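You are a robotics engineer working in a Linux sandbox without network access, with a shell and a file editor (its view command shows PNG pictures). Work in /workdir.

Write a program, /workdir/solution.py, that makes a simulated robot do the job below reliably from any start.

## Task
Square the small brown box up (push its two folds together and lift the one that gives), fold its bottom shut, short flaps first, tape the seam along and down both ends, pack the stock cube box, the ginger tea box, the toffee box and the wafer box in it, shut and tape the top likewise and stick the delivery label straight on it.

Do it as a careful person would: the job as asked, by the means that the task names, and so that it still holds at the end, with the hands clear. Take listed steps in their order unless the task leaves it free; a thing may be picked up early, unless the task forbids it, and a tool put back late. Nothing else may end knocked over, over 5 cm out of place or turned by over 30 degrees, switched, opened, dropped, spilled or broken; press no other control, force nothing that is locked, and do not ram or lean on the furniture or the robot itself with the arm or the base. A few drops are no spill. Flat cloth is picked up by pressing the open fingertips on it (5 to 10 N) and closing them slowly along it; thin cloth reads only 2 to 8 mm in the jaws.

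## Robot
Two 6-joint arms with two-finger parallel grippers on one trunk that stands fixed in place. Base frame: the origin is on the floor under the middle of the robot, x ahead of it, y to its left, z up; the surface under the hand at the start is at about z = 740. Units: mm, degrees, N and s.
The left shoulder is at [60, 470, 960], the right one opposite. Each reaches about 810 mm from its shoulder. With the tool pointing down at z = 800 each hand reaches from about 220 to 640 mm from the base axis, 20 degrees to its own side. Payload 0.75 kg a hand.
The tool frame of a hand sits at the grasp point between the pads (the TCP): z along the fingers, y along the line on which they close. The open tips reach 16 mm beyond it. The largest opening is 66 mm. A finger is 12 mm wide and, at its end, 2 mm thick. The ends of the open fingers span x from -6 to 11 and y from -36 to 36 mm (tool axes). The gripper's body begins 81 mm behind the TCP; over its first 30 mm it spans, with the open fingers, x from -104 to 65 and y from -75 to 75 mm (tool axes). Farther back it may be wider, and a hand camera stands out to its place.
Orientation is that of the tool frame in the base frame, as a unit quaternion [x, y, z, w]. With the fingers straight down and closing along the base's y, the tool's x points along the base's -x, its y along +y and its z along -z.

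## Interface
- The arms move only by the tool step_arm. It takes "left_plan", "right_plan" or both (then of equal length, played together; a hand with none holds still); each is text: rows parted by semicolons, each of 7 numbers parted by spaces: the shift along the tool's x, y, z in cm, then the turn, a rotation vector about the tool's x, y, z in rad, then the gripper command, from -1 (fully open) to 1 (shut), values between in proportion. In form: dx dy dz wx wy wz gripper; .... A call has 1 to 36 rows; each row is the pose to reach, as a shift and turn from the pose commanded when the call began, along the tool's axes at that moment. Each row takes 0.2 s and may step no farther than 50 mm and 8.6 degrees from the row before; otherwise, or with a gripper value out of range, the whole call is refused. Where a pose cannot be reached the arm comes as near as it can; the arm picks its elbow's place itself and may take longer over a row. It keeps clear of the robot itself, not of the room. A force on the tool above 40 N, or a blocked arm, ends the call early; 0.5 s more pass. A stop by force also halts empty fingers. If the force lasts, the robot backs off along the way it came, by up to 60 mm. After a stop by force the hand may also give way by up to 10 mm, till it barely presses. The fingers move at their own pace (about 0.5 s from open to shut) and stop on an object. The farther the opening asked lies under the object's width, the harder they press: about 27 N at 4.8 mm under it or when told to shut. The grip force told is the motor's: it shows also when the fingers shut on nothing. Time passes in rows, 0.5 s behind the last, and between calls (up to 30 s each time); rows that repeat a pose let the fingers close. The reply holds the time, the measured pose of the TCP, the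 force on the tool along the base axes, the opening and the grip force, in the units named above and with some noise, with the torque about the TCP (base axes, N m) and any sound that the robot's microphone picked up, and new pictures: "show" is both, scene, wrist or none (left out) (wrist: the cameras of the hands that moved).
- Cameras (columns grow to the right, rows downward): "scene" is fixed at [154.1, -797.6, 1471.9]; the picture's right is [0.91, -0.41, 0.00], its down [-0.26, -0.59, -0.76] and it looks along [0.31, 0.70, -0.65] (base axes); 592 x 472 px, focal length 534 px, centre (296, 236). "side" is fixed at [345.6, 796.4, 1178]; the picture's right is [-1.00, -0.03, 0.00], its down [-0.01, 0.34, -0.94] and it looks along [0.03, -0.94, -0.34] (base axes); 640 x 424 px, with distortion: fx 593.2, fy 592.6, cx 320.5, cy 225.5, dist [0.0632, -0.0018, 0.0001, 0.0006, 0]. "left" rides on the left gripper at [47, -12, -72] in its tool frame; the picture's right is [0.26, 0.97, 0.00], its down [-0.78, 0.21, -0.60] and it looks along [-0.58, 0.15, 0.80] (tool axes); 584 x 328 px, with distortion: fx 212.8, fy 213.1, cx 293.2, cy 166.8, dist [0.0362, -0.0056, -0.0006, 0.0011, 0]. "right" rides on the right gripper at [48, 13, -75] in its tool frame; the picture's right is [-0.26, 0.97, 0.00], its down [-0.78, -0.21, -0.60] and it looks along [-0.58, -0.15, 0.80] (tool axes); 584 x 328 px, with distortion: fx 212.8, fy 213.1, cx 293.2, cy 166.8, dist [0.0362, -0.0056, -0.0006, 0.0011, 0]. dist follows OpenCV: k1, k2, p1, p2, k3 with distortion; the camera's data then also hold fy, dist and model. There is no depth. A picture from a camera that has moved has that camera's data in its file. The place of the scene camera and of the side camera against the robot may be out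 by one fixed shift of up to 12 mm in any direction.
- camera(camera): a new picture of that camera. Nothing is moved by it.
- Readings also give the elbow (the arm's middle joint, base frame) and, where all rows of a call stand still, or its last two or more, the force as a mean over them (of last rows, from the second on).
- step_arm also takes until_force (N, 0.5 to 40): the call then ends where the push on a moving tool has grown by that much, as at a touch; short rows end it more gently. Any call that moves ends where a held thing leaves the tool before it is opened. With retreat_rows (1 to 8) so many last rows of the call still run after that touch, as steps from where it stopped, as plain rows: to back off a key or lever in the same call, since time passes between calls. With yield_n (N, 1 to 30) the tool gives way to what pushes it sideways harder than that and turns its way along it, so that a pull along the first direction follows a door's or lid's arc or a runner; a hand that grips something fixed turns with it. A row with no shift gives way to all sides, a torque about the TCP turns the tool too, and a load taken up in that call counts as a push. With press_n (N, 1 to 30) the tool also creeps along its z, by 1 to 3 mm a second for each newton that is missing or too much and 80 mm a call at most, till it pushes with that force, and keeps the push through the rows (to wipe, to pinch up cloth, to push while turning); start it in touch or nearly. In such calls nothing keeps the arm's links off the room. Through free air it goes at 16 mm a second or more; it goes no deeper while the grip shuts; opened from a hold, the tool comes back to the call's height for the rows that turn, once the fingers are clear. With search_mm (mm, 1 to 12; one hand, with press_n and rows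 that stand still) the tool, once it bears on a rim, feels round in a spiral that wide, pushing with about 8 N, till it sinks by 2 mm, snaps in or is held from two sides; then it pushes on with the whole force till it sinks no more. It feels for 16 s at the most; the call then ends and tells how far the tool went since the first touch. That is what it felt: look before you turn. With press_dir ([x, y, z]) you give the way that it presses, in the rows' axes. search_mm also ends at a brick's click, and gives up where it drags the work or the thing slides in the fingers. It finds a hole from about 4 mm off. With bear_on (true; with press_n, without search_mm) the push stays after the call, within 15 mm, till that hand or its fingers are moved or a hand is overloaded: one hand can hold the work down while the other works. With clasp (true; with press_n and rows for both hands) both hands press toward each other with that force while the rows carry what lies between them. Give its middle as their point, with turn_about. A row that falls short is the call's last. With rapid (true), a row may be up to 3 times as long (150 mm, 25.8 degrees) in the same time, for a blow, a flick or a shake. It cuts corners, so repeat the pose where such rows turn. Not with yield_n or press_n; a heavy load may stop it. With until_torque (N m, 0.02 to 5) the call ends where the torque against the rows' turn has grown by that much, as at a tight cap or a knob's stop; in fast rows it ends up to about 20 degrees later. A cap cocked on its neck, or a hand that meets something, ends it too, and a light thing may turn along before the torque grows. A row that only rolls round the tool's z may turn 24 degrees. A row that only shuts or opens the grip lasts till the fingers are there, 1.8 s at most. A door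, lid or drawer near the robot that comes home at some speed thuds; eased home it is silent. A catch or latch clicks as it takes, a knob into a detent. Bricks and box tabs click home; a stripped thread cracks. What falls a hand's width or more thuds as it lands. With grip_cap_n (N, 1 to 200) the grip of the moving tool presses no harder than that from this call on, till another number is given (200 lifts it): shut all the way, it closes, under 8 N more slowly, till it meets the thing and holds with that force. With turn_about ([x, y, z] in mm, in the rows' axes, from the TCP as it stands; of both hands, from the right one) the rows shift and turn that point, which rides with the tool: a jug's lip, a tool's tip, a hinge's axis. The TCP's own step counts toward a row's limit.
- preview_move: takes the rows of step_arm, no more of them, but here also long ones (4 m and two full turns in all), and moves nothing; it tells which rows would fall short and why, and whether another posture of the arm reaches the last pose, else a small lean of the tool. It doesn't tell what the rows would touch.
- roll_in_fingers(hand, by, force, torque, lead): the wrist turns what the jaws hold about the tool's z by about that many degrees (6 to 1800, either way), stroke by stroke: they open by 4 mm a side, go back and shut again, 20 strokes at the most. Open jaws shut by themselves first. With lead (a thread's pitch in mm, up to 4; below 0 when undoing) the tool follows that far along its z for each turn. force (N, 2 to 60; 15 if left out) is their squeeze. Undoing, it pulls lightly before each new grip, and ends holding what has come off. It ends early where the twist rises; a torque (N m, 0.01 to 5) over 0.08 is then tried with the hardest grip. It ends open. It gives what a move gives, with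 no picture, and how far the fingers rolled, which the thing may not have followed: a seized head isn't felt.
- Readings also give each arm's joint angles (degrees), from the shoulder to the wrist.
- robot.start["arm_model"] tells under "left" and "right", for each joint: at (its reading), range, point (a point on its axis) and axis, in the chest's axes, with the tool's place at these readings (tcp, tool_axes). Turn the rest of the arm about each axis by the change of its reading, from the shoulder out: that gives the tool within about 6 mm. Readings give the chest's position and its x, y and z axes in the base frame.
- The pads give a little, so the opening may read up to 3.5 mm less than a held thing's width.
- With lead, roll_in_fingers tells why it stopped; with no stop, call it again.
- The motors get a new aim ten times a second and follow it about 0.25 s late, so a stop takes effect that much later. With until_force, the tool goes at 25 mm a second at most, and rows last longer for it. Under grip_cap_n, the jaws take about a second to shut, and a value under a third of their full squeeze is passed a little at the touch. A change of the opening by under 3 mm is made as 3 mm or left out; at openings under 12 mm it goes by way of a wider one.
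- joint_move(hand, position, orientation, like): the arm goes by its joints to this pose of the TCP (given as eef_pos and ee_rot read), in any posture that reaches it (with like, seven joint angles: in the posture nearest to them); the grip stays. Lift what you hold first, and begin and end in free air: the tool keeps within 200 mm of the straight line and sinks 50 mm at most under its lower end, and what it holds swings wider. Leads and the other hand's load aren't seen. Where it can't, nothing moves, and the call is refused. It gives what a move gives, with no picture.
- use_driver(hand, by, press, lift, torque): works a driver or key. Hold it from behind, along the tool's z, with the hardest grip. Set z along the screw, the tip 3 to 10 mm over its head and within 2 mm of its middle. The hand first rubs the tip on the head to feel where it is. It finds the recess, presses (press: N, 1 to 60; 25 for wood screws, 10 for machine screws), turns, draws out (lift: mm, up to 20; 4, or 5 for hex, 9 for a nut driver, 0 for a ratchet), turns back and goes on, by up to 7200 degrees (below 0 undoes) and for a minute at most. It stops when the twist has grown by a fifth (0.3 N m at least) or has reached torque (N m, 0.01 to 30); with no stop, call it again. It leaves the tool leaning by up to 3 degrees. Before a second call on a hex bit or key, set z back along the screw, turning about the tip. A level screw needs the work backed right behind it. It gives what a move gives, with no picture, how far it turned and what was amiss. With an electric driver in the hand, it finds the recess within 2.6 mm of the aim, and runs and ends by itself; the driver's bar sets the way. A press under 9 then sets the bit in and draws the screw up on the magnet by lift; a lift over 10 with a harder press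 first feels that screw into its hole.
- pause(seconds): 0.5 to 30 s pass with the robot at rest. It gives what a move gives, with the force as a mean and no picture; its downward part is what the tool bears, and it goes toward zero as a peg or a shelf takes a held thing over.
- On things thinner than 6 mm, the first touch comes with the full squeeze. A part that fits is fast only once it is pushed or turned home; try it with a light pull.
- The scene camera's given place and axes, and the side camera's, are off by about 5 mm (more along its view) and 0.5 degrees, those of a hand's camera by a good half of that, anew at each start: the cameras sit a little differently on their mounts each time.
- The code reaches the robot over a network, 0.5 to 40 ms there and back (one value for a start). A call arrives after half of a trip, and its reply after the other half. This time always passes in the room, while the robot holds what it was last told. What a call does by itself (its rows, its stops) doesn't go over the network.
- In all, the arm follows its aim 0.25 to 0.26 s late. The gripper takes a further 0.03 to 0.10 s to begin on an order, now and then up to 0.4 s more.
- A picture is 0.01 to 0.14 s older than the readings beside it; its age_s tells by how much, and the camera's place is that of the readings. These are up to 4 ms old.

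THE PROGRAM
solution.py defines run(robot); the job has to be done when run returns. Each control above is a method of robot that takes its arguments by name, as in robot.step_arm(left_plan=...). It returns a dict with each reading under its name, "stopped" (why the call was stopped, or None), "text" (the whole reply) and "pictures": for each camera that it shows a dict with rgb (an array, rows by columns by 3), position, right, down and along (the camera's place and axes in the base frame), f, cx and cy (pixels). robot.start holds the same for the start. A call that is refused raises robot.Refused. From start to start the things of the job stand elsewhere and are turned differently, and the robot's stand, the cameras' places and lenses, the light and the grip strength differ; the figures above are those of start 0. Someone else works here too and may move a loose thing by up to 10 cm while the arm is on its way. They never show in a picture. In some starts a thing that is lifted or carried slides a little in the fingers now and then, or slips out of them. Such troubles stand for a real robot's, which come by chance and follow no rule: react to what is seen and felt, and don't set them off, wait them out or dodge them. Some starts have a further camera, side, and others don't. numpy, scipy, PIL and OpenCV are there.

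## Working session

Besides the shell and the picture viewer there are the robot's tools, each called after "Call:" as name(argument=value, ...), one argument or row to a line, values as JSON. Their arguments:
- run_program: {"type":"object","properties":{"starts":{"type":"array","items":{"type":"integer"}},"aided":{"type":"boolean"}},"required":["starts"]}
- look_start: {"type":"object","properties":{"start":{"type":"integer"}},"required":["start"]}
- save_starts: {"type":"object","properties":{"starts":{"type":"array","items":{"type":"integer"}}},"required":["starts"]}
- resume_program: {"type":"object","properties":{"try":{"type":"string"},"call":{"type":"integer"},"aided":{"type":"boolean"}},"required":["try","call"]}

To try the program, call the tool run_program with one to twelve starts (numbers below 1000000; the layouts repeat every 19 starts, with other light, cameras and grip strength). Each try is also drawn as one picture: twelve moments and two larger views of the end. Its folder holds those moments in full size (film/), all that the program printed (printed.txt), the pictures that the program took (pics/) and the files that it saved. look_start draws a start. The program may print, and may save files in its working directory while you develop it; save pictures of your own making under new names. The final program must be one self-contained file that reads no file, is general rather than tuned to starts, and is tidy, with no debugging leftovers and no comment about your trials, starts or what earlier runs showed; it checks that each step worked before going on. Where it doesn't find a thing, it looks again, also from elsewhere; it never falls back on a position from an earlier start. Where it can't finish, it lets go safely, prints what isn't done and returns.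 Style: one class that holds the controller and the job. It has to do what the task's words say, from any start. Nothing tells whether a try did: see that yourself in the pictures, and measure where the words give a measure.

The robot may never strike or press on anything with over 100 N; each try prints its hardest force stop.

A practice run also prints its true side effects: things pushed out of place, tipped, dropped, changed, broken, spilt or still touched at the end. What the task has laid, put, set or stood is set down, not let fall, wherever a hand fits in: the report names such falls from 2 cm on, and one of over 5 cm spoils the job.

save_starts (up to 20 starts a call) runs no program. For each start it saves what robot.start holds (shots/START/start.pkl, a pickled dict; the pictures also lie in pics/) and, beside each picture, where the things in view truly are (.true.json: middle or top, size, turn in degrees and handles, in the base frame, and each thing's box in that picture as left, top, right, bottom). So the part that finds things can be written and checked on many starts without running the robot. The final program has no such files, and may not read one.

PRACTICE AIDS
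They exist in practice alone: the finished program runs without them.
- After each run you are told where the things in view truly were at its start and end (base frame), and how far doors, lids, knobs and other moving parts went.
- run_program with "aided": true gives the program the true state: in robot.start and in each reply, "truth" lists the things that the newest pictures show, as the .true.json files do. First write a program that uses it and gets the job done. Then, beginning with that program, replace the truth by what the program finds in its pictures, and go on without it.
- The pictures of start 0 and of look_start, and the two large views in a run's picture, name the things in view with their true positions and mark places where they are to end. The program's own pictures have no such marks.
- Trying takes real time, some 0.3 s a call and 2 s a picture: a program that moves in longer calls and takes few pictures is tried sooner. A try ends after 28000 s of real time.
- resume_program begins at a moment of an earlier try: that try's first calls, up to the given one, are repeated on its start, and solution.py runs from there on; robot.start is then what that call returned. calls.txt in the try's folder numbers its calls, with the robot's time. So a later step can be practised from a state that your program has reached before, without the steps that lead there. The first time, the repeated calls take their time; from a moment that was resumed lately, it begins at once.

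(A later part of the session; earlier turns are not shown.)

View /workdir/view/a.png

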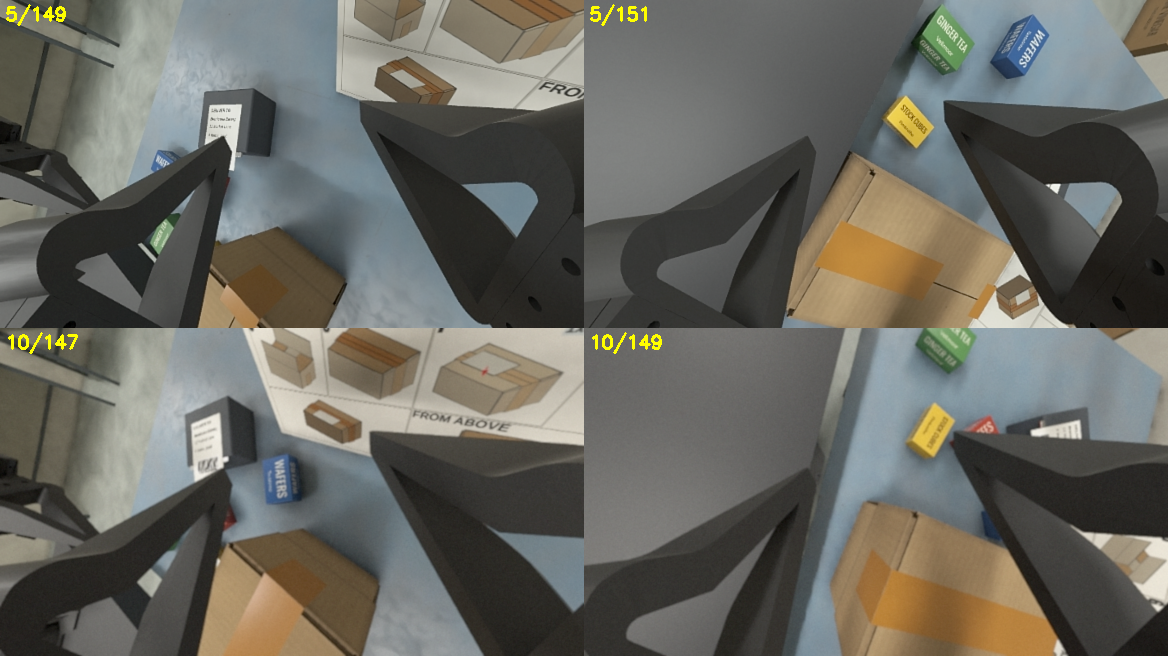

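```bash
cd /workdir && wc -l src/*.py dev/dev.py && cat src/a_geom.py src/b_box.py
```

```text
  205 src/a_geom.py
   39 src/b_box.py
   97 src/b_see.py
   85 src/b_things.py
  167 src/b_ways.py
  291 src/c_ctrl.py
  114 src/d_look.py
  127 src/e_find.py
  102 src/f_carry.py
  393 src/g_job.py
    4 src/z_run.py
  120 dev/dev.py
 1744 total
"""Squares a flat carton, tapes its bottom, packs four small boxes, tapes its top and labels it.

Lengths are in mm, angles in degrees (joint angles in radians), poses are 4 x 4 matrices.
"""
import itertools
import math
import re
from functools import partial

import cv2
import numpy as np
from scipy.ndimage import map_coordinates
from scipy.spatial.transform import Rotation

EX, EY, UP = np.eye(3)
TABLE = 740.0


# ------------------------------------------------------------------ geometry

def unit(v):
    return np.asarray(v, float) / np.linalg.norm(v, axis=-1, keepdims=True)


def sin(deg):
    return np.sin(np.radians(deg))


def cos(deg):
    return np.cos(np.radians(deg))


def heading(v):
    return math.degrees(math.atan2(v[1], v[0]))


def wrap(deg, period=360):
    return (deg + period / 2) % period - period / 2


def rot(axis, deg):
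    return cv2.Rodrigues(unit(axis) * math.radians(deg))[0]


def rotvec(R):
    return Rotation.from_matrix(R).as_rotvec()


def pose(p=(0, 0, 0), R=np.eye(3)):
    T = np.eye(4)
    T[:3, :3], T[:3, 3] = R, p
    return T


def inv(T):
    return pose(-T[:3, :3].T @ T[:3, 3], T[:3, :3].T)


def apply(T, points):
    return np.asarray(points, float) @ T[:3, :3].T + T[:3, 3]


def axes(z, x=None, y=None):
    """The rotation with this z axis whose x (or y) axis lies nearest to the one given."""
    z = unit(z)
    y = unit(np.cross(z, np.cross(y, z) if x is None else x))
    return np.column_stack([np.cross(y, z), y, z])


def shifted(T, d):
    return pose(T[:3, 3] + d, T[:3, :3])


def back(T, mm):
    return shifted(T, -mm * T[:3, 2])


def about(point, axis, deg):
    return pose(point, rot(axis, deg)) @ pose(-np.asarray(point, float))


def between(A, B, share):
    turn = cv2.Rodrigues(share * rotvec(A[:3, :3].T @ B[:3, :3]))[0]
    return pose(A[:3, 3] + share * (B[:3, 3] - A[:3, 3]), A[:3, :3] @ turn)


def apart(A, B):
    """Distance and angle between two poses."""
    c = (np.sum(A[:3, :3] * B[:3, :3]) - 1) / 2
    return np.linalg.norm(A[:3, 3] - B[:3, 3]), math.degrees(math.acos(max(-1, min(1, c))))


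def lean(toward, deg):
    """Straight down, then leant so as to point toward a level direction."""
    return unit(toward) * sin(deg) - UP * cos(deg)


def tip(point, R, y=0):
    """The tool pose that has the end of its fingers, or of the one that stands at y, at this point."""
    return pose(point, R) @ pose([-2.5, -y, -16])


def lying(x, z=TABLE):
    """The pose for x, y and a heading."""
    return pose([x[0], x[1], z], rot(UP, x[2]))


def block(T, low, high):
    """A solid block, as its middle pose and half sizes."""
    return T @ pose(np.add(low, high) / 2), np.abs(np.subtract(high, low)) / 2


def corners(solid):
    return apply(solid[0], np.array(list(itertools.product((-1, 1), repeat=3))) * solid[1])


def block_distance(points, solid):
    d = np.abs(apply(inv(solid[0]), points)) - solid[1]
    return np.linalg.norm(np.maximum(d, 0), axis=-1) + np.minimum(d.max(-1), 0)


def gap(solid, others):
    """The least distance from a block to some others."""
    grid = np.array(list(itertools.product(np.linspace(-1, 1, 9), np.linspace(-1, 1, 7), (-1, 0, 1))))
    return min((block_distance(apply(solid[0], grid * solid[1]), other).min() for other in others), default=999)


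# ------------------------------------------------------------------ the arms

SIDE = {'left': 1, 'right': -1}
OTHER = {'left': 'right', 'right': 'left'}
JOINT_LOW = np.radians([-172, -100, 6, -172, -102, -172])
JOINT_HIGH = np.radians([172, 67, 172, 172, 122, 172])
JOINT_AXIS = (2, 1, 1, 0, 1, 0)
JOINT_SIGN = {h: np.array([-s, 1, 1, -s, 1, -s]) for h, s in SIDE.items()}
SHOULDER = {h: np.array([60, 470 * s, 960.0]) for h, s in SIDE.items()}
LINKS = np.array([[0, 0, 0], [59.55, 0, 300], [200, 0, 0], [100, 0, 0], [199.74, 0, 0], [0, 0, 0]])
FLANGE = np.array([[0, 0, 1.0], [0, 1, 0], [-1, 0, 0]])
DOWN = axes(-UP, y=EY)
OPEN = 66.0
FINGER = np.array([(1 + x * half, y, z) for half, thick, z in ((5, 2, 16), (17, 26, -38), (20, 46, -66))
                   for x in (1, -1) for y in (0, thick)], float)
MOUNT = {'left': pose([46.8, -13.8, -75.4], axes([-.577, .154, .802], x=[.259, .966, 0])),
         'right': pose([49.6, 12.9, -75.4], axes([-.577, -.154, .802], x=[-.259, .966, 0]))}


def chain(hand, q):
    """For joint angles (..., 6): a point on and the direction of each axis, and the tool's rotation."""
    q = np.asarray(q) * JOINT_SIGN[hand] - [0, 0, math.pi / 2, 0, 0, 0]
    R = np.broadcast_to(np.eye(3), q.shape[:-1] + (3, 3)).copy()
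    p = np.broadcast_to(SHOULDER[hand], q.shape[:-1] + (3,))
    points, directions = [], []
    for j, axis in enumerate(JOINT_AXIS):
        points.append(p)
        directions.append(R[..., axis] * JOINT_SIGN[hand][j])
        a, b, c, s = (axis + 1) % 3, (axis + 2) % 3, np.cos(q[..., j, None]), np.sin(q[..., j, None])
        R[..., a], R[..., b] = c * R[..., a] + s * R[..., b], c * R[..., b] - s * R[..., a]
        p = p + R @ LINKS[j]
    return np.stack(points, -2), np.stack(directions, -2), R @ FLANGE


def forward(hand, q):
    points, _, R = chain(hand, q)
    return pose(points[5], R)


def inverse(hand, T):
    """Both elbow-up postures that put the tool at T, joint ends disregarded."""
    R = T[:3, :3] @ FLANGE.T
    wrist = T[:3, 3] - LINKS[4, 0] * R[:, 0] - SHOULDER[hand]
    upper, fore, span = np.linalg.norm(LINKS[1]), 300.0, np.linalg.norm(wrist)
    if not 20 < span < upper + fore - 1e-6:
        return []
    crank = math.atan2(LINKS[1, 0], LINKS[1, 2])
    q0 = math.atan2(wrist[1], wrist[0])
    q1 = math.acos(wrist[2] / span) - crank - math.acos((upper ** 2 + span ** 2 - fore ** 2) / (2 * upper * span))
    q2 = math.pi + crank - math.acos((upper ** 2 + fore ** 2 - span ** 2) / (2 * upper * fore))
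    M = (rot(UP, math.degrees(q0)) @ rot(EY, math.degrees(q1 + q2) - 90)).T @ R
    return [JOINT_SIGN[hand] * [q0, q1, q2, math.atan2(s * M[1, 0], -s * M[2, 0]),
                                s * math.acos(max(-1, min(1, M[0, 0]))), math.atan2(s * M[0, 1], s * M[0, 2])]
            for s in (1, -1)]


def lag(hand, q, way, load):
    """How far the soft joints rest from their aim: sag under weight, and friction against their last way."""
    points, directions, R = chain(hand, q)
    torque = np.zeros(6)
    for joints, at, weight in ((2, points[2], 10), (3, points[4], 5), (6, points[5] + R @ [-17, 0, -100], 8.4),
                               (6, points[5] + R @ load[:3], load[3])):
        torque[:joints] -= weight * np.sum(directions * np.cross(at - points, UP), 1)[:joints] / 1000
    sag = torque * [0, .15, .09, .45, .3, 0] + [0, .3, 0, 0, 0, 0]
    rub = np.array([.15, .52 + .055 * torque[1], .38, .13, .17, .13])
    return np.radians(sag - way * rub)


def hand_balls(hand, opening):
    """Balls (x, y, z, radius in the tool frame) that cover the fingers, the gripper and its cameras."""
    finger = [(0, 2, 12, 4), (0, 4, 0, 8), (-7, 7, -15, 9), (7, 7, -15, 9), (-13, 11, -33, 12), (13, 11, -33, 12),
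              (-12, 14, -55, 15), (12, 14, -55, 15), (0, 16, -72, 20)]
    balls = [(x, s * (opening / 2 + y), z, r) for x, y, z, r in finger for s in (1, -1)]
    balls += [(x, y, -92, 19) for x in (-12, 12) for y in (-58, -30, 0, 30, 58)]
    balls += [(53, -13 * SIDE[hand], -72, 14), (50, -13 * SIDE[hand], -90, 14), (-85, 0, -120, 30),
              (-45, 0, -115, 22), (0, 0, -125, 33), (0, 0, -160, 30), (0, 0, -200, 35)]
    return np.array(balls, float)


# ------------------------------------------------------------------ the box

FAR, LEFT, NEAR, RIGHT = range(4)
OVER = pose(R=rot(EY, 180))
BOX_HEIGHT = {'inverted': 866.3, 'upright': 792.5}
TOP = 53.5
BENCH, FILLING = np.array([390., -146, -6]), np.array([370., -235, 0])
CREEP = np.array([0, -10, -5])      # how the light, empty box shifts while its short flaps pull it square


def hinge(side, angle=0.0, skew=0.0):
    """An upper flap in the frame of the standing box: x inward, y along its crease, z along the flap."""
    x, y, z = rot(UP, 90 * side) @ ([76.75, 0, 51] if side % 2 else [111.75, 0, 47])
    turn = 180 + 90 * side - (0 if side % 2 else skew)
    return pose([x + y * sin(skew), y * cos(skew), z], rot(UP, turn) @ rot(EY, angle))


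def box_pose(stance, x):
    """The frame of the squared box: in its middle, x along the seam, z through the end that is worked on."""
    if stance == 'tube':
        return lying(x, TABLE + 1.75 + 76.75 * cos(x[3])) @ pose(R=axes(-EX, y=-UP))
    return lying(x, BOX_HEIGHT[stance])


def box_solids(stance, x):
    """Walls and flaps of the squared box. x: its place and heading, its skew, and how far its flaps are folded."""
    B, solids = box_pose(stance, x), []
    for side in range(4):
        half = 110 if side % 2 else 74
        wall = B @ hinge(side, 0, x[3])
        below = (51 if side % 2 else 47) * 2 + (3 if stance == 'upright' else 76)
        solids.append(block(wall, [-1.75, -half - 1, -below], [1.75, half + 1, 0]))
        solids.append(block(wall @ pose(R=rot(EY, x[4 + side])), [-1.75, -half, 0], [1.75, half, 76]))
    return solids


def footprint(x, margin=0):
    return block(lying(x), [-114 - margin, -79 - margin, 0], [114 + margin, 79 + margin, 60])
```

```bash
cd /workdir && cat src/b_ways.py
```

```text
# ------------------------------------------------------------------ how the hands do each thing

def descent(T):
    return [shifted(T, 110 * UP), shifted(T, 42 * UP), T]


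def goods_grip(half, pitch, roll, side):
    """A grip across one of the goods, in its frame. If it is rolled, the lower fingertip nudges it first."""
    R = rot(EX, roll) @ axes(lean(side * EX, pitch), x=side * EX)
    return tip([0, 8 * sin(roll), max(half[2] - 18, 33 * abs(sin(roll)) + 2 - half[2])], R)


def goods_picking(solid, *grip):
    T = solid[0] @ goods_grip(solid[1], *grip)
    above = shifted(back(T, 80), 30 * UP)
    return [above, back(T, 42), T, shifted(T, 25 * UP), above]


def gun_grip(slant):
    return tip([slant / 2 - 42.5, -18, -18], axes(lean(EX, slant), y=-EY))


def gun_picking(x, slant, aside):
    """The gun is gripped, then raised while its roller rests: lifted level, it would tip between the jaws."""
    G, grip = lying(x, GUN_HEIGHT), gun_grip(slant)
    way = [G @ pose([-a * cos(aside), 0, 0]) @ about([148, -57, -29], rot(UP, -aside) @ EY, a) @ grip for a in (12, 25, 38, 50)]
    return descent(G @ grip) + way + [shifted(way[-1], 45 * UP)]


def dragging(start, end, turn):
    """The open right hand presses on the flat carton and draws it over the table."""
    return [lying(x) @ tip([15, 0, z], rot(UP, turn) @ DOWN) for x, z in ((start, 55), (start, 3), (end, 3), (end, 55))]


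def squaring_stop(x, y, slant, side):
    """The shut left hand at the flat carton's left fold: above, down on the table, following the rising wall, off."""
    F = lying(x) @ pose([-185, 0, 0])
    steps = [(-14, 55, slant), (-12, -2, slant), (-5, 8, slant), (26, 14, 36), (45, 27, 43), (14, 32, 43), (-75, 125, 43)]
    return [F @ tip([u, y, z], axes(lean(EX, a), x=side * EY)) for u, z, a in steps]


def squaring_lift(x, y, side):
    """The open right hand: one pad pushes the right fold and lifts it, then both tips bend the tube past square."""
    def arc(angle, pivot, radius, height=0.0):
        return pivot + radius * cos(angle), height + (radius - height) * sin(angle)
    steps = [(383, 70), (383, 3), (356, 3.5), *[arc(a, 207, 150, 3.5) for a in (6, 12, 20, 30)],
             arc(45, 211, 150, 3.5), arc(60, 211, 150, 3.5), arc(75, 242, 148), arc(90, 268, 146), arc(90, 270, 142),
             arc(105, 272, 139), arc(120, 274, 140), arc(135, 276, 142),
             *[arc(a, 275, 152) for a in (125, 113, 101, 90)], (300, 160), (320, 215)]
    F = lying(x) @ pose([-191, 0, 0])
    return [F @ tip([u, y, z], axes(lean(-EX, 6), y=side * EX), 33 * side) for u, z in steps]


def squared(x):
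    """The tube that squaring makes of a flat carton."""
    return np.r_[apply(lying(x), [4, 0, 0])[:2], x[2] + 90, 13, np.zeros(4)]


def standing_up(x, B, along, slant, side):
    """A pinch on the upper one of the tube's bottom flaps, and the way that stands the tube at B by it."""
    L, flap = box_pose('tube', x), hinge(RIGHT, 0, x[3]) @ pose([0, along, 30])
    lifting, hanging = (flap @ pose(R=rot(EY, a)) @ tip([0, 0, 0], axes(lean(-EY, slant), y=side * EX)) for a in (-18, 0))
    way = [(L, 880, 0), (between(L, B, .4), 935, .5), (B, 925, 1), (B, B[2, 3], 1)]
    way = [pose([*T[:2, 3], z], T[:3, :3]) @ between(lifting, hanging, share) for T, z, share in way]
    return [back(L @ lifting, 65), L @ lifting, *way, back(way[-1], 80)]


def folding(B, crease, along, short, side, slant):
    """The shut hand folds a flap by bearing on its edge with the fingers' flank; a short one far past level."""
    steps = [(a, 36, sink, 77) for a, sink in ((0, -40), (0, -4), (3, 8), (15, 8), (30, 6), (45, 5), (60, 4))]
    steps += [(76, 18, 3, 76)] + ([(92, 5, 2, 72), (112, 5, 2, 68), (130, 5, 2, 66)] if short else [(91, -15, 8, 74)])
    poses = []
    for angle, tilt, sink, radius in steps:
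        point = rot(EY, angle) @ [0, along, radius] - rot(EY, max(angle, tilt + 23)) @ [4.5, 0, 22] - sink * UP
        poses.append(B @ crease @ tip(point, rot(EY, tilt) @ axes(lean(EY, slant), y=side * EX)))
    return poses


def folding_left(B, crease, along, turn):
    """The open left hand, nearly level, folds the left flap by its edge and draws back."""
    steps = [(0, 12, -35), (0, 12, -4), (3, 12, 9), (15, 13, 9), (30, 16, 7), (45, 19, 6), (60, 23, 5), (76, 27, 4),
             (92, 31, 4), (76, 27, 4), (60, 23, 5), (50, 20, -20), (25, 30, -55)]
    return [B @ crease @ pose(rot(EY, a) @ [0, along, 76] - sink * UP, rot(UP, turn) @ axes(lean(EX, 90 - pitch), x=UP))
            @ pose([13.5, 0, 6]) for a, pitch, sink in steps]


def holding_short(B):
    """The open right hand holds both short flaps down: a tip on the far one, a flank on the near one."""
    return [B @ tip([x, -36, z], axes(lean(EX, 25), x=EY), 33) for x, z in ((52, 170), (52, 80), (48, 43))]


def holding_long(B, crease, side, turn):
    """The open left hand closes the left flap and ends with a fingertip on each long flap."""
    R = rot(UP, turn) @ axes(lean(-EY, 48), y=side * EX)
    return [B @ tip(apply(crease, rot(EY, a) @ [-3, 5, 56]) + z * UP, R, 33 * side)
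            for a, z in ((36, 45), (36, 2), (60, -2), (75, -5), (90, -22))]


def holding_aside(start, B, turn):
    """The left hand leaves the seam to the gun and holds the box beside it."""
    R = rot(UP, turn) @ axes(lean(-EY, 55), y=np.sign(start[:3, 1] @ B[:3, 0]) * EX)
    return [start, shifted(start, 50 * UP)] + [B @ tip([40 - turn, 56, TOP + z], R) for z in (25, -22)]


def taping(B, x, z, slope):
    """The gun's pose with its roller at x, z on the seam and its length sloping by so many degrees."""
    R = axes(-EY, x=EX * cos(slope) - UP * sin(slope))
    return B @ pose([x, 1, z] - R @ ROLLER, R)


def clasping(hand, B, x, z, away):
    """An open hand against a long wall, its large camera up."""
    return B @ tip([x, SIDE[hand] * (78.5 + away), z], axes(lean(-SIDE[hand] * EY, 81), x=-UP))


def turning_over(hand, B, E, turn, roll):
    """One hand's part in turning the box over from B to E. It holds with spread fingers, or shut as a pivot."""
    def at(F, angle, away):
        point, inward = [0, SIDE[hand] * (78.5 + away), -22], -SIDE[hand] * EY
        R = axes(lean(inward, 90 - 9 * cos(angle)), x=UP) if roll is None else \
            rot(EY, -turn * angle) @ axes(lean(inward, 82), x=rot(EY, turn * (angle - roll)) @ -UP)
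        return F @ pose(R=rot(EY, turn * angle)) @ tip(point, R)
    high = [pose([*between(B, E, .5)[:2, 3], 942], between(B, E, k / 12)[:3, :3]) for k in range(13)]
    return [at(B, 0, away) for away in (40, 8, -6.5)] + [at(F, 15 * k, -6.5) for k, F in enumerate(high)] \
        + [at(shifted(E, z * UP), 180, away) for z, away in ((20, -6.5), (0, -6.5), (0, 12), (25, 45))]


def spreading(hand, B):
    """An open hand hooks over a long flap and bends it outward."""
    inward = -SIDE[hand] * EY
    return [B @ tip(apply(hinge(2 - SIDE[hand], a), [0, 0, 77]) + 14 * lean(inward, 68) + 6 * lean(inward, 158) + z * UP,
                    axes(lean(inward, 50), x=-UP))
            for a, z in ((0, 40), (0, 4), (-3, -6), (-20, -6), (-40, -4), (-58, -3), (-35, 5), (-20, 50))]


def raising(hand, B, start):
    """An open hand pushes a long flap that leans outward by start a little past upright."""
    return [B @ tip(apply(hinge(2 - SIDE[hand], a), [-away, 0, 55]), axes(lean(-SIDE[hand] * EY, 70), x=-UP))
            for a, away in ((start - 5, 30), (start, 4), (0, 4), (22, 4), (-5, 35))]


def packing(B, half, column, row, tilt):
    """The pose of one of the goods as it touches the box's floor, tipped on its inner edge."""
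    edge = pose([44.5 * column, row * (68 - 2 * half[1]), -45], rot(EX, row * tilt))
    return B @ edge @ pose([0, row * half[1], half[2]])


def label_grip(turn, side):
    """The pinch on the label's free end, in the label's frame."""
    return tip([-43, 0, 0], rot(UP, turn) @ axes(lean(EX, 72), y=side * UP))


def peeling(L, grip):
    return [L @ shifted(grip, d) for d in ([-45, 0, 2], [0, 0, 0], [-15, 0, 12], [-50, 0, 30], [-110, 0, 70], [-110, 0, 120])]


def laying(L, grip):
    """The drooping label is drawn backward onto its place; then the open fingers rise and leave it."""
    def at(x, z, pitch):
        return L @ pose([x, 0, z]) @ about([-43, 0, 0], EY, pitch) @ grip
    return [at(16, 95, 12), at(10, 45, 16), at(0, 9, 24), at(0, 13, 24), back(at(0, 13, 24), 22),
            shifted(back(at(0, 13, 24), 100), 100 * EY)]


def dabbing(L, spots, side):
    return [L @ tip([x, 0, z], axes(lean(-EX, 15), y=side * EY)) for x in spots for z in (28, -6, 28)][:-1]
```

```bash
cd /workdir && cat src/c_ctrl.py
```

```text
BEST, GOOD, WORST = 27, 8, -25
TAPING_OUTLINE = ((160, 60, 88), (126, -2, 88), (126, 66, 94), (100, 62, 100), (-100, 62, 102), (-127, 63, 84), (-127, 63, 56),
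                  (-127, 63, 28), (-122, 14, 28), (-122, 8, 44), (-150, 0, 56))
PACKING_GRIPS = [(pitch / 4 - 2, pitch, 0, side) for pitch in (8, 15) for side in (1, -1)]
SHIFTING_GRIPS = [(abs(pitch) / 8 + abs(roll) / 1.5, pitch, roll, side) for pitch in (0, 12, -12, 24, -24, 36)
                  for roll in (0, 9, -9, 17, -17, 23, -23, 28, -28) for side in (1, -1)]


class Trouble(Exception):
    """A step could not be done."""


class Packer:
    """The two arms, what is known of the table, and the job."""

    def __init__(self, robot):
        self.robot = robot
        self.reading = robot.start
        self.random = np.random.default_rng(0)
        # Calibration: joint offsets, shift of the arm's base, pose of the camera on the hand.
        self.offset = {h: np.zeros(6) for h in SIDE}
        self.base = {h: np.zeros(3) for h in SIDE}
        self.mount = dict(MOUNT)
        self.cast = {}
        # Control: wanted joint readings, their last direction, a correction, and the pose last commanded.
        self.wanted = {h: self.joints(h) for h in SIDE}
        self.way = {h: np.zeros(6) for h in SIDE}
        self.trim = {h: np.zeros(6) for h in SIDE}
        self.load = {h: np.zeros(4) for h in SIDE}
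        self.command = {h: forward(h, q - lag(h, q, 0, self.load[h])) for h, q in self.wanted.items()}
        self.opening = {h: OPEN for h in SIDE}
        # The room: each thing's numbers and blocks, balls round what each hand holds, and the hands that are at work.
        self.known = {}
        self.stance = 'flat'
        self.solids = {'stand': [block(pose(), [-200, -800, 700], [175, 800, 836])],
                       'shoulders': [block(pose(p), [-90, -90, -150], [80, 90, 50]) for p in SHOULDER.values()]}
        self.held = {h: np.zeros((0, 4)) for h in SIDE}
        self.holding = {}
        self.busy = set()
        self.heard = ''
        # The job: where the box is shut and where it is filled, and what is packed.
        self.bench = self.filling = None
        self.packed = []

    # -------------------------------------------------------------- where the arms are

    def joints(self, hand):
        return np.radians(np.delete(self.reading[hand + '_joint angles'], 2))

    def tool(self, hand, q):
        return shifted(forward(hand, q + self.offset[hand]), self.base[hand])

    def at(self, hand):
        return self.tool(hand, self.joints(hand))

    def aim(self, hand):
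        return self.tool(hand, self.wanted[hand])

    def postures(self, hand, T):
        found = [q - self.offset[hand] for q in inverse(hand, shifted(T, -self.base[hand]))]
        return [q for q in found if (q > JOINT_LOW).all() and (q < JOINT_HIGH).all()]

    def balls(self, hand, path, opening=None, held=None):
        """Centres (postures x balls x 3) and radii of the balls round an arm, its hand and its load."""
        if opening is None:
            opening = self.reading[hand + '_width'] if hand in self.holding else self.opening[hand]
        points, _, R = chain(hand, np.atleast_2d(path) + self.offset[hand])
        points = points + self.base[hand]
        local = np.vstack([hand_balls(hand, opening), self.held[hand] if held is None else held])
        share = np.linspace(.15, 1, 6)[:, None]
        fore = points[:, 4:5] + share * (points[:, 2:3] - points[:, 4:5])
        centres = points[:, 5:6] + local[:, :3] @ R.transpose(0, 2, 1)
        return np.concatenate([centres, fore], 1), np.r_[local[:, 3], [36] * 6]

    def obstacles(self, ignore=()):
        return [solid for name in self.solids if name not in ignore for solid in self.solids[name]]

    def arm_gap(self, hand, path):
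        """For each posture, the distance to the other arm."""
        (centres, radii), (theirs, sizes) = self.balls(hand, path), self.balls(OTHER[hand], self.wanted[OTHER[hand]])
        square = (centres ** 2).sum(-1)[..., None] + (theirs[0] ** 2).sum(-1) - 2 * centres @ theirs[0].T
        return ((np.sqrt(np.maximum(square, 0)) - sizes).min(-1) - radii).min(1)

    def clearance(self, hand, path, ignore=(), opening=None):
        """For each posture, the least distance to the table, the things on it and the other arm."""
        centres, radii = self.balls(hand, path, opening)
        room = np.full(centres.shape[:2], 999.0) if 'table' in ignore else centres[..., 2] - TABLE
        for solid in self.obstacles(ignore):
            room = np.minimum(room, block_distance(centres, solid))
        room = (room - radii).min(1)
        return room if 'arm' in ignore else np.minimum(room, self.arm_gap(hand, path) - 15)

    # -------------------------------------------------------------- planning

    def follow(self, hand, q, poses, counts):
        """The joint path from q along straight lines through poses, or None if the arm cannot follow."""
        path, start = [q], self.tool(hand, q)
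        for T, count in zip(poses, counts):
            done, step = 0.0, 1 / count
            while done < 1 - 1e-9:
                found = self.postures(hand, between(start, T, min(1, done + step)))
                found = [f for f in found if np.abs(f - path[-1]).max() < .25]
                if found:
                    path.append(found[0])
                    done, step = done + step, min(2 * step, 1 / count)
                elif step * count > .2:
                    step /= 2
                else:
                    return None
            start = T

    @staticmethod
    def counts(start, poses, mm, deg):
        steps = [apart(A, B) for A, B in zip([start] + poses, poses)]
        return [max(1, math.ceil(max(far / mm, turn / deg))) for far, turn in steps]

    def ways(self, hand, poses):
        """The joint paths, one for each posture of the wrist that can do it, through these poses."""
        counts = self.counts(poses[0], poses[1:], 30, 7)
        paths = [self.follow(hand, q, poses[1:], counts) for q in self.postures(hand, poses[0])]
        return [p for p in paths if p is not None]

    @staticmethod
    def ease(path):
        """Degrees to spare along a path: to the joint ends, a stretched elbow and a straight wrist."""
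        return math.degrees(min((path - JOINT_LOW).min(), (JOINT_HIGH - path).min(), path[:, 2].min() - .4,
                                np.abs(path[:, 4]).min() + .05))

    def rate(self, hand, poses, ignore=(), opening=None):
        """The merit (BEST at most) of the best joint path through poses, and that path."""
        best = (-999, None)
        for path in self.ways(hand, poses):
            ease, room = self.ease(path), self.clearance(hand, path, (*ignore, 'arm'), opening).min()
            merit = min(ease, 15) + min(room, 12) + 4 * min(ease - 4, 0) + 4 * min(room - 1, 0)
            merit -= .3 * np.abs(path[0] - self.wanted[hand]).sum()
            best = max(best, (merit, path), key=lambda r: r[0])
        return best

    @staticmethod
    def best(options, merit):
        """Of options (cost, ...), the one whose merit less its cost is greatest, without its cost; and its merit."""
        score, found = -9999, (None, -999)
        for cost, *option in sorted(options, key=lambda o: o[0]):
            if score >= BEST - 2 - cost:
                break
            value = merit(*option)
            if value - cost > score:
                score, found = value - cost, (option, value)
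        return found

    def choose(self, hand, script, options, ignore=(), opening=None):
        """The poses that a script gives for the best of its options, and their merit."""
        option, merit = self.best(options, lambda *o: self.rate(hand, script(*o), ignore, opening)[0])
        return script(*option), merit

    def route(self, hand, goal, ignore=()):
        """Corners of a joint path to the goal posture that keeps clear of everything and does not tip the load."""
        start, scale = self.wanted[hand], np.array([500, 500, 400, 200, 250, 120])
        ends = np.array([start, goal])
        at_ends = self.clearance(hand, ends, ignore)

        def length(a, b):
            return np.linalg.norm((a - b) * scale, axis=-1)

        def lever(path):
            return np.abs(np.cross(self.load[hand][:3], chain(hand, path)[2][:, 2])[:, 1]).max()

        def free(a, b):
            path = np.linspace(a, b, int(length(a, b) / 12) + 2)
            straight = path[np.abs(path[:, 4]) < .17, 3]
            if len(straight) and np.ptp(straight) > .5 or lever(path) > lever(ends) + 4:
                return False
            needed = np.minimum((at_ends - 2 + .15 * length(path[:, None], ends)).min(1), 22)
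            return (self.clearance(hand, path, ignore) >= needed).all()

        if free(start, goal):
            return [start, goal]
        trees = [[[start]], [[goal]]]
        for attempt in range(1200):
            mine, theirs = trees[attempt % 2], trees[1 - attempt % 2]
            branch = mine[self.random.integers(len(mine))]
            new = branch[-1] + self.random.uniform(0, .4) * (theirs[0][0] - branch[-1])
            new = new + (self.random.normal(size=6) - [0, 1, .5, 0, 0, 0]) * self.random.uniform(20, 110) / scale
            new = np.clip(new, np.maximum(JOINT_LOW, [-1, -.9, .5, -9, -9, -9]), np.minimum(JOINT_HIGH, [1.8, 9, 2.7, 9, 9, 9]))
            if abs(new[4]) < .2 or not free(branch[-1], new):
                continue
            mine.append(branch + [new])
            nearest = min(theirs, key=lambda b: length(b[-1], new) * self.random.uniform(.6, 1))
            if free(new, nearest[-1]):
                corners = (mine[-1] + nearest[::-1])[::1 - 2 * (attempt % 2)]
                short = [0]
                while short[-1] < len(corners) - 1:
                    short.append(next(k for k in range(len(corners) - 1, short[-1], -1)
                                      if k == short[-1] + 1 or free(corners[short[-1]], corners[k])))
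                return [corners[k] for k in short]
        raise Trouble('the %s arm has no free way' % hand)

    # -------------------------------------------------------------- moving

    def call(self, control, **arguments):
        reply = getattr(self.robot, control)(**arguments)
        if 'clock' in reply:
            self.reading = reply
        self.heard += ''.join(line for line in reply['text'].split('\n') if line.startswith('heard'))
        return reply

    def play(self, paths, **options):
        """Plays joint paths of equal length, aiming past sag and friction."""
        first = 0
        while first < len(next(iter(paths.values()))):
            plans = {hand + '_plan': self.rows(hand, path[first:first + 36]) for hand, path in paths.items()}
            reply = self.call('step_arm', **plans, **options)
            if not reply['stopped'] and 'out of reach' not in reply['text']:
                first += 36
                continue
            for hand in paths:
                self.wanted[hand], self.way[hand], self.trim[hand] = self.joints(hand), np.zeros(6), np.zeros(6)
                self.command[hand] = forward(hand, self.wanted[hand])
            row = re.search(r'row (\d+).*held thing left', reply['text'])
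            if not row or self.holding.keys() & paths.keys():
                raise Trouble('a move ended early: %s' % (reply['stopped'] or 'it was out of reach'))
            first += int(row[1])

    def rows(self, hand, path):
        origin, rows = inv(self.command[hand]), []
        for q in path:
            self.way[hand] = np.clip(self.way[hand] + np.degrees(q - self.wanted[hand]) / .1, -1, 1)
            self.wanted[hand] = q
            self.trim[hand] = self.trim[hand] * (self.trim[hand] * self.way[hand] > 0)
            aim = forward(hand, q + self.trim[hand] - lag(hand, q, self.way[hand], self.load[hand]))
            far, turn = apart(self.command[hand], aim)
            self.command[hand] = between(self.command[hand], aim, 1 / max(far / 49, turn / 8.4, 1))
            step = origin @ self.command[hand]
            row = [*step[:3, 3] / 10, *rotvec(step[:3, :3]), 1 - 2 * self.opening[hand] / OPEN]
            rows.append(' '.join('%.6f' % v for v in row))
        return ';'.join(rows)

    def move(self, targets, mm=24, deg=5, **options):
        """Moves hands along straight lines, each to a pose or through a list of poses, mm and deg a row."""
        targets = {h: [T] if isinstance(T, np.ndarray) else list(T) for h, T in targets.items()}
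        counts = np.max([self.counts(self.aim(h), T, mm, deg) for h, T in targets.items()], 0)
        paths = {h: [self.wanted[h]] for h in targets}
        for leg, count in enumerate(counts):
            for count in (count, 2 * count, 4 * count):
                legs = {h: self.follow(h, paths[h][-1], [T[leg]], [count]) for h, T in targets.items()}
                if any(p is None for p in legs.values()):
                    raise Trouble('a move is out of reach')
                if len({len(p) for p in legs.values()}) == 1:
                    break
            for hand, path in legs.items():
                paths[hand] += list(path[1:]) + [path[-1]] * (max(map(len, legs.values())) - len(path))
        self.play({h: p[1:] for h, p in paths.items()}, **options)

    def travel(self, hand, goal, ignore=()):
        """Takes an arm round whatever is in its way to a posture, more slowly if it carries something."""
        self.trim[hand] = np.zeros(6)
        stops, path, pace = self.route(hand, goal, ignore), [], .65 if hand in self.holding else 1
        for a, b in zip(stops, stops[1:]):
            poses = [forward(hand, q) for q in np.linspace(a, b, 13)]
            far, turn = 12 * np.max([apart(A, B) for A, B in zip(poses, poses[1:])], 0)
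            count = math.ceil(max(far / 36, turn / 6.8, np.abs(a - b).max() / .2, .5) / pace)
            path += [a + (b - a) * k / count for k in (.3, *range(1, count), count - .3, count)]
        self.play({hand: path + [goal]})

    def park(self, hand):
        rest = pose([300, 450 * SIDE[hand], 1090], rot(EY, -25) @ DOWN)
        postures = [q for roll in range(0, 360, 45) for q in self.postures(hand, rest @ pose(R=rot(UP, roll)))]
        self.travel(hand, min(postures, key=lambda q: np.abs(q - self.wanted[hand]).sum()))

    def reach(self, hand, poses, ignore=()):
        """Travels to the first of some poses, in the posture from which the rest are best followed."""
        merit, path = self.rate(hand, poses, ignore)
        if merit < WORST:
            raise Trouble('the %s hand cannot get at its work' % hand)
        if OTHER[hand] not in self.busy and self.arm_gap(hand, path).min() < 50:
            self.park(OTHER[hand])
        self.travel(hand, path[0])

    def settle(self, *hands):
        """Makes up for what friction still holds the joints back."""
        for hand in hands:
            error = self.wanted[hand] - self.joints(hand)
            self.trim[hand] = self.trim[hand] + np.where(error * self.way[hand] > 0, error, 0)
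        self.play({h: [self.wanted[h]] for h in hands})

    def jaws(self, hand, opening, rows=2, **options):
        self.opening[hand] = opening
        self.play({hand: [self.wanted[hand]] * rows}, **options)
        return self.reading[hand + '_width']
```

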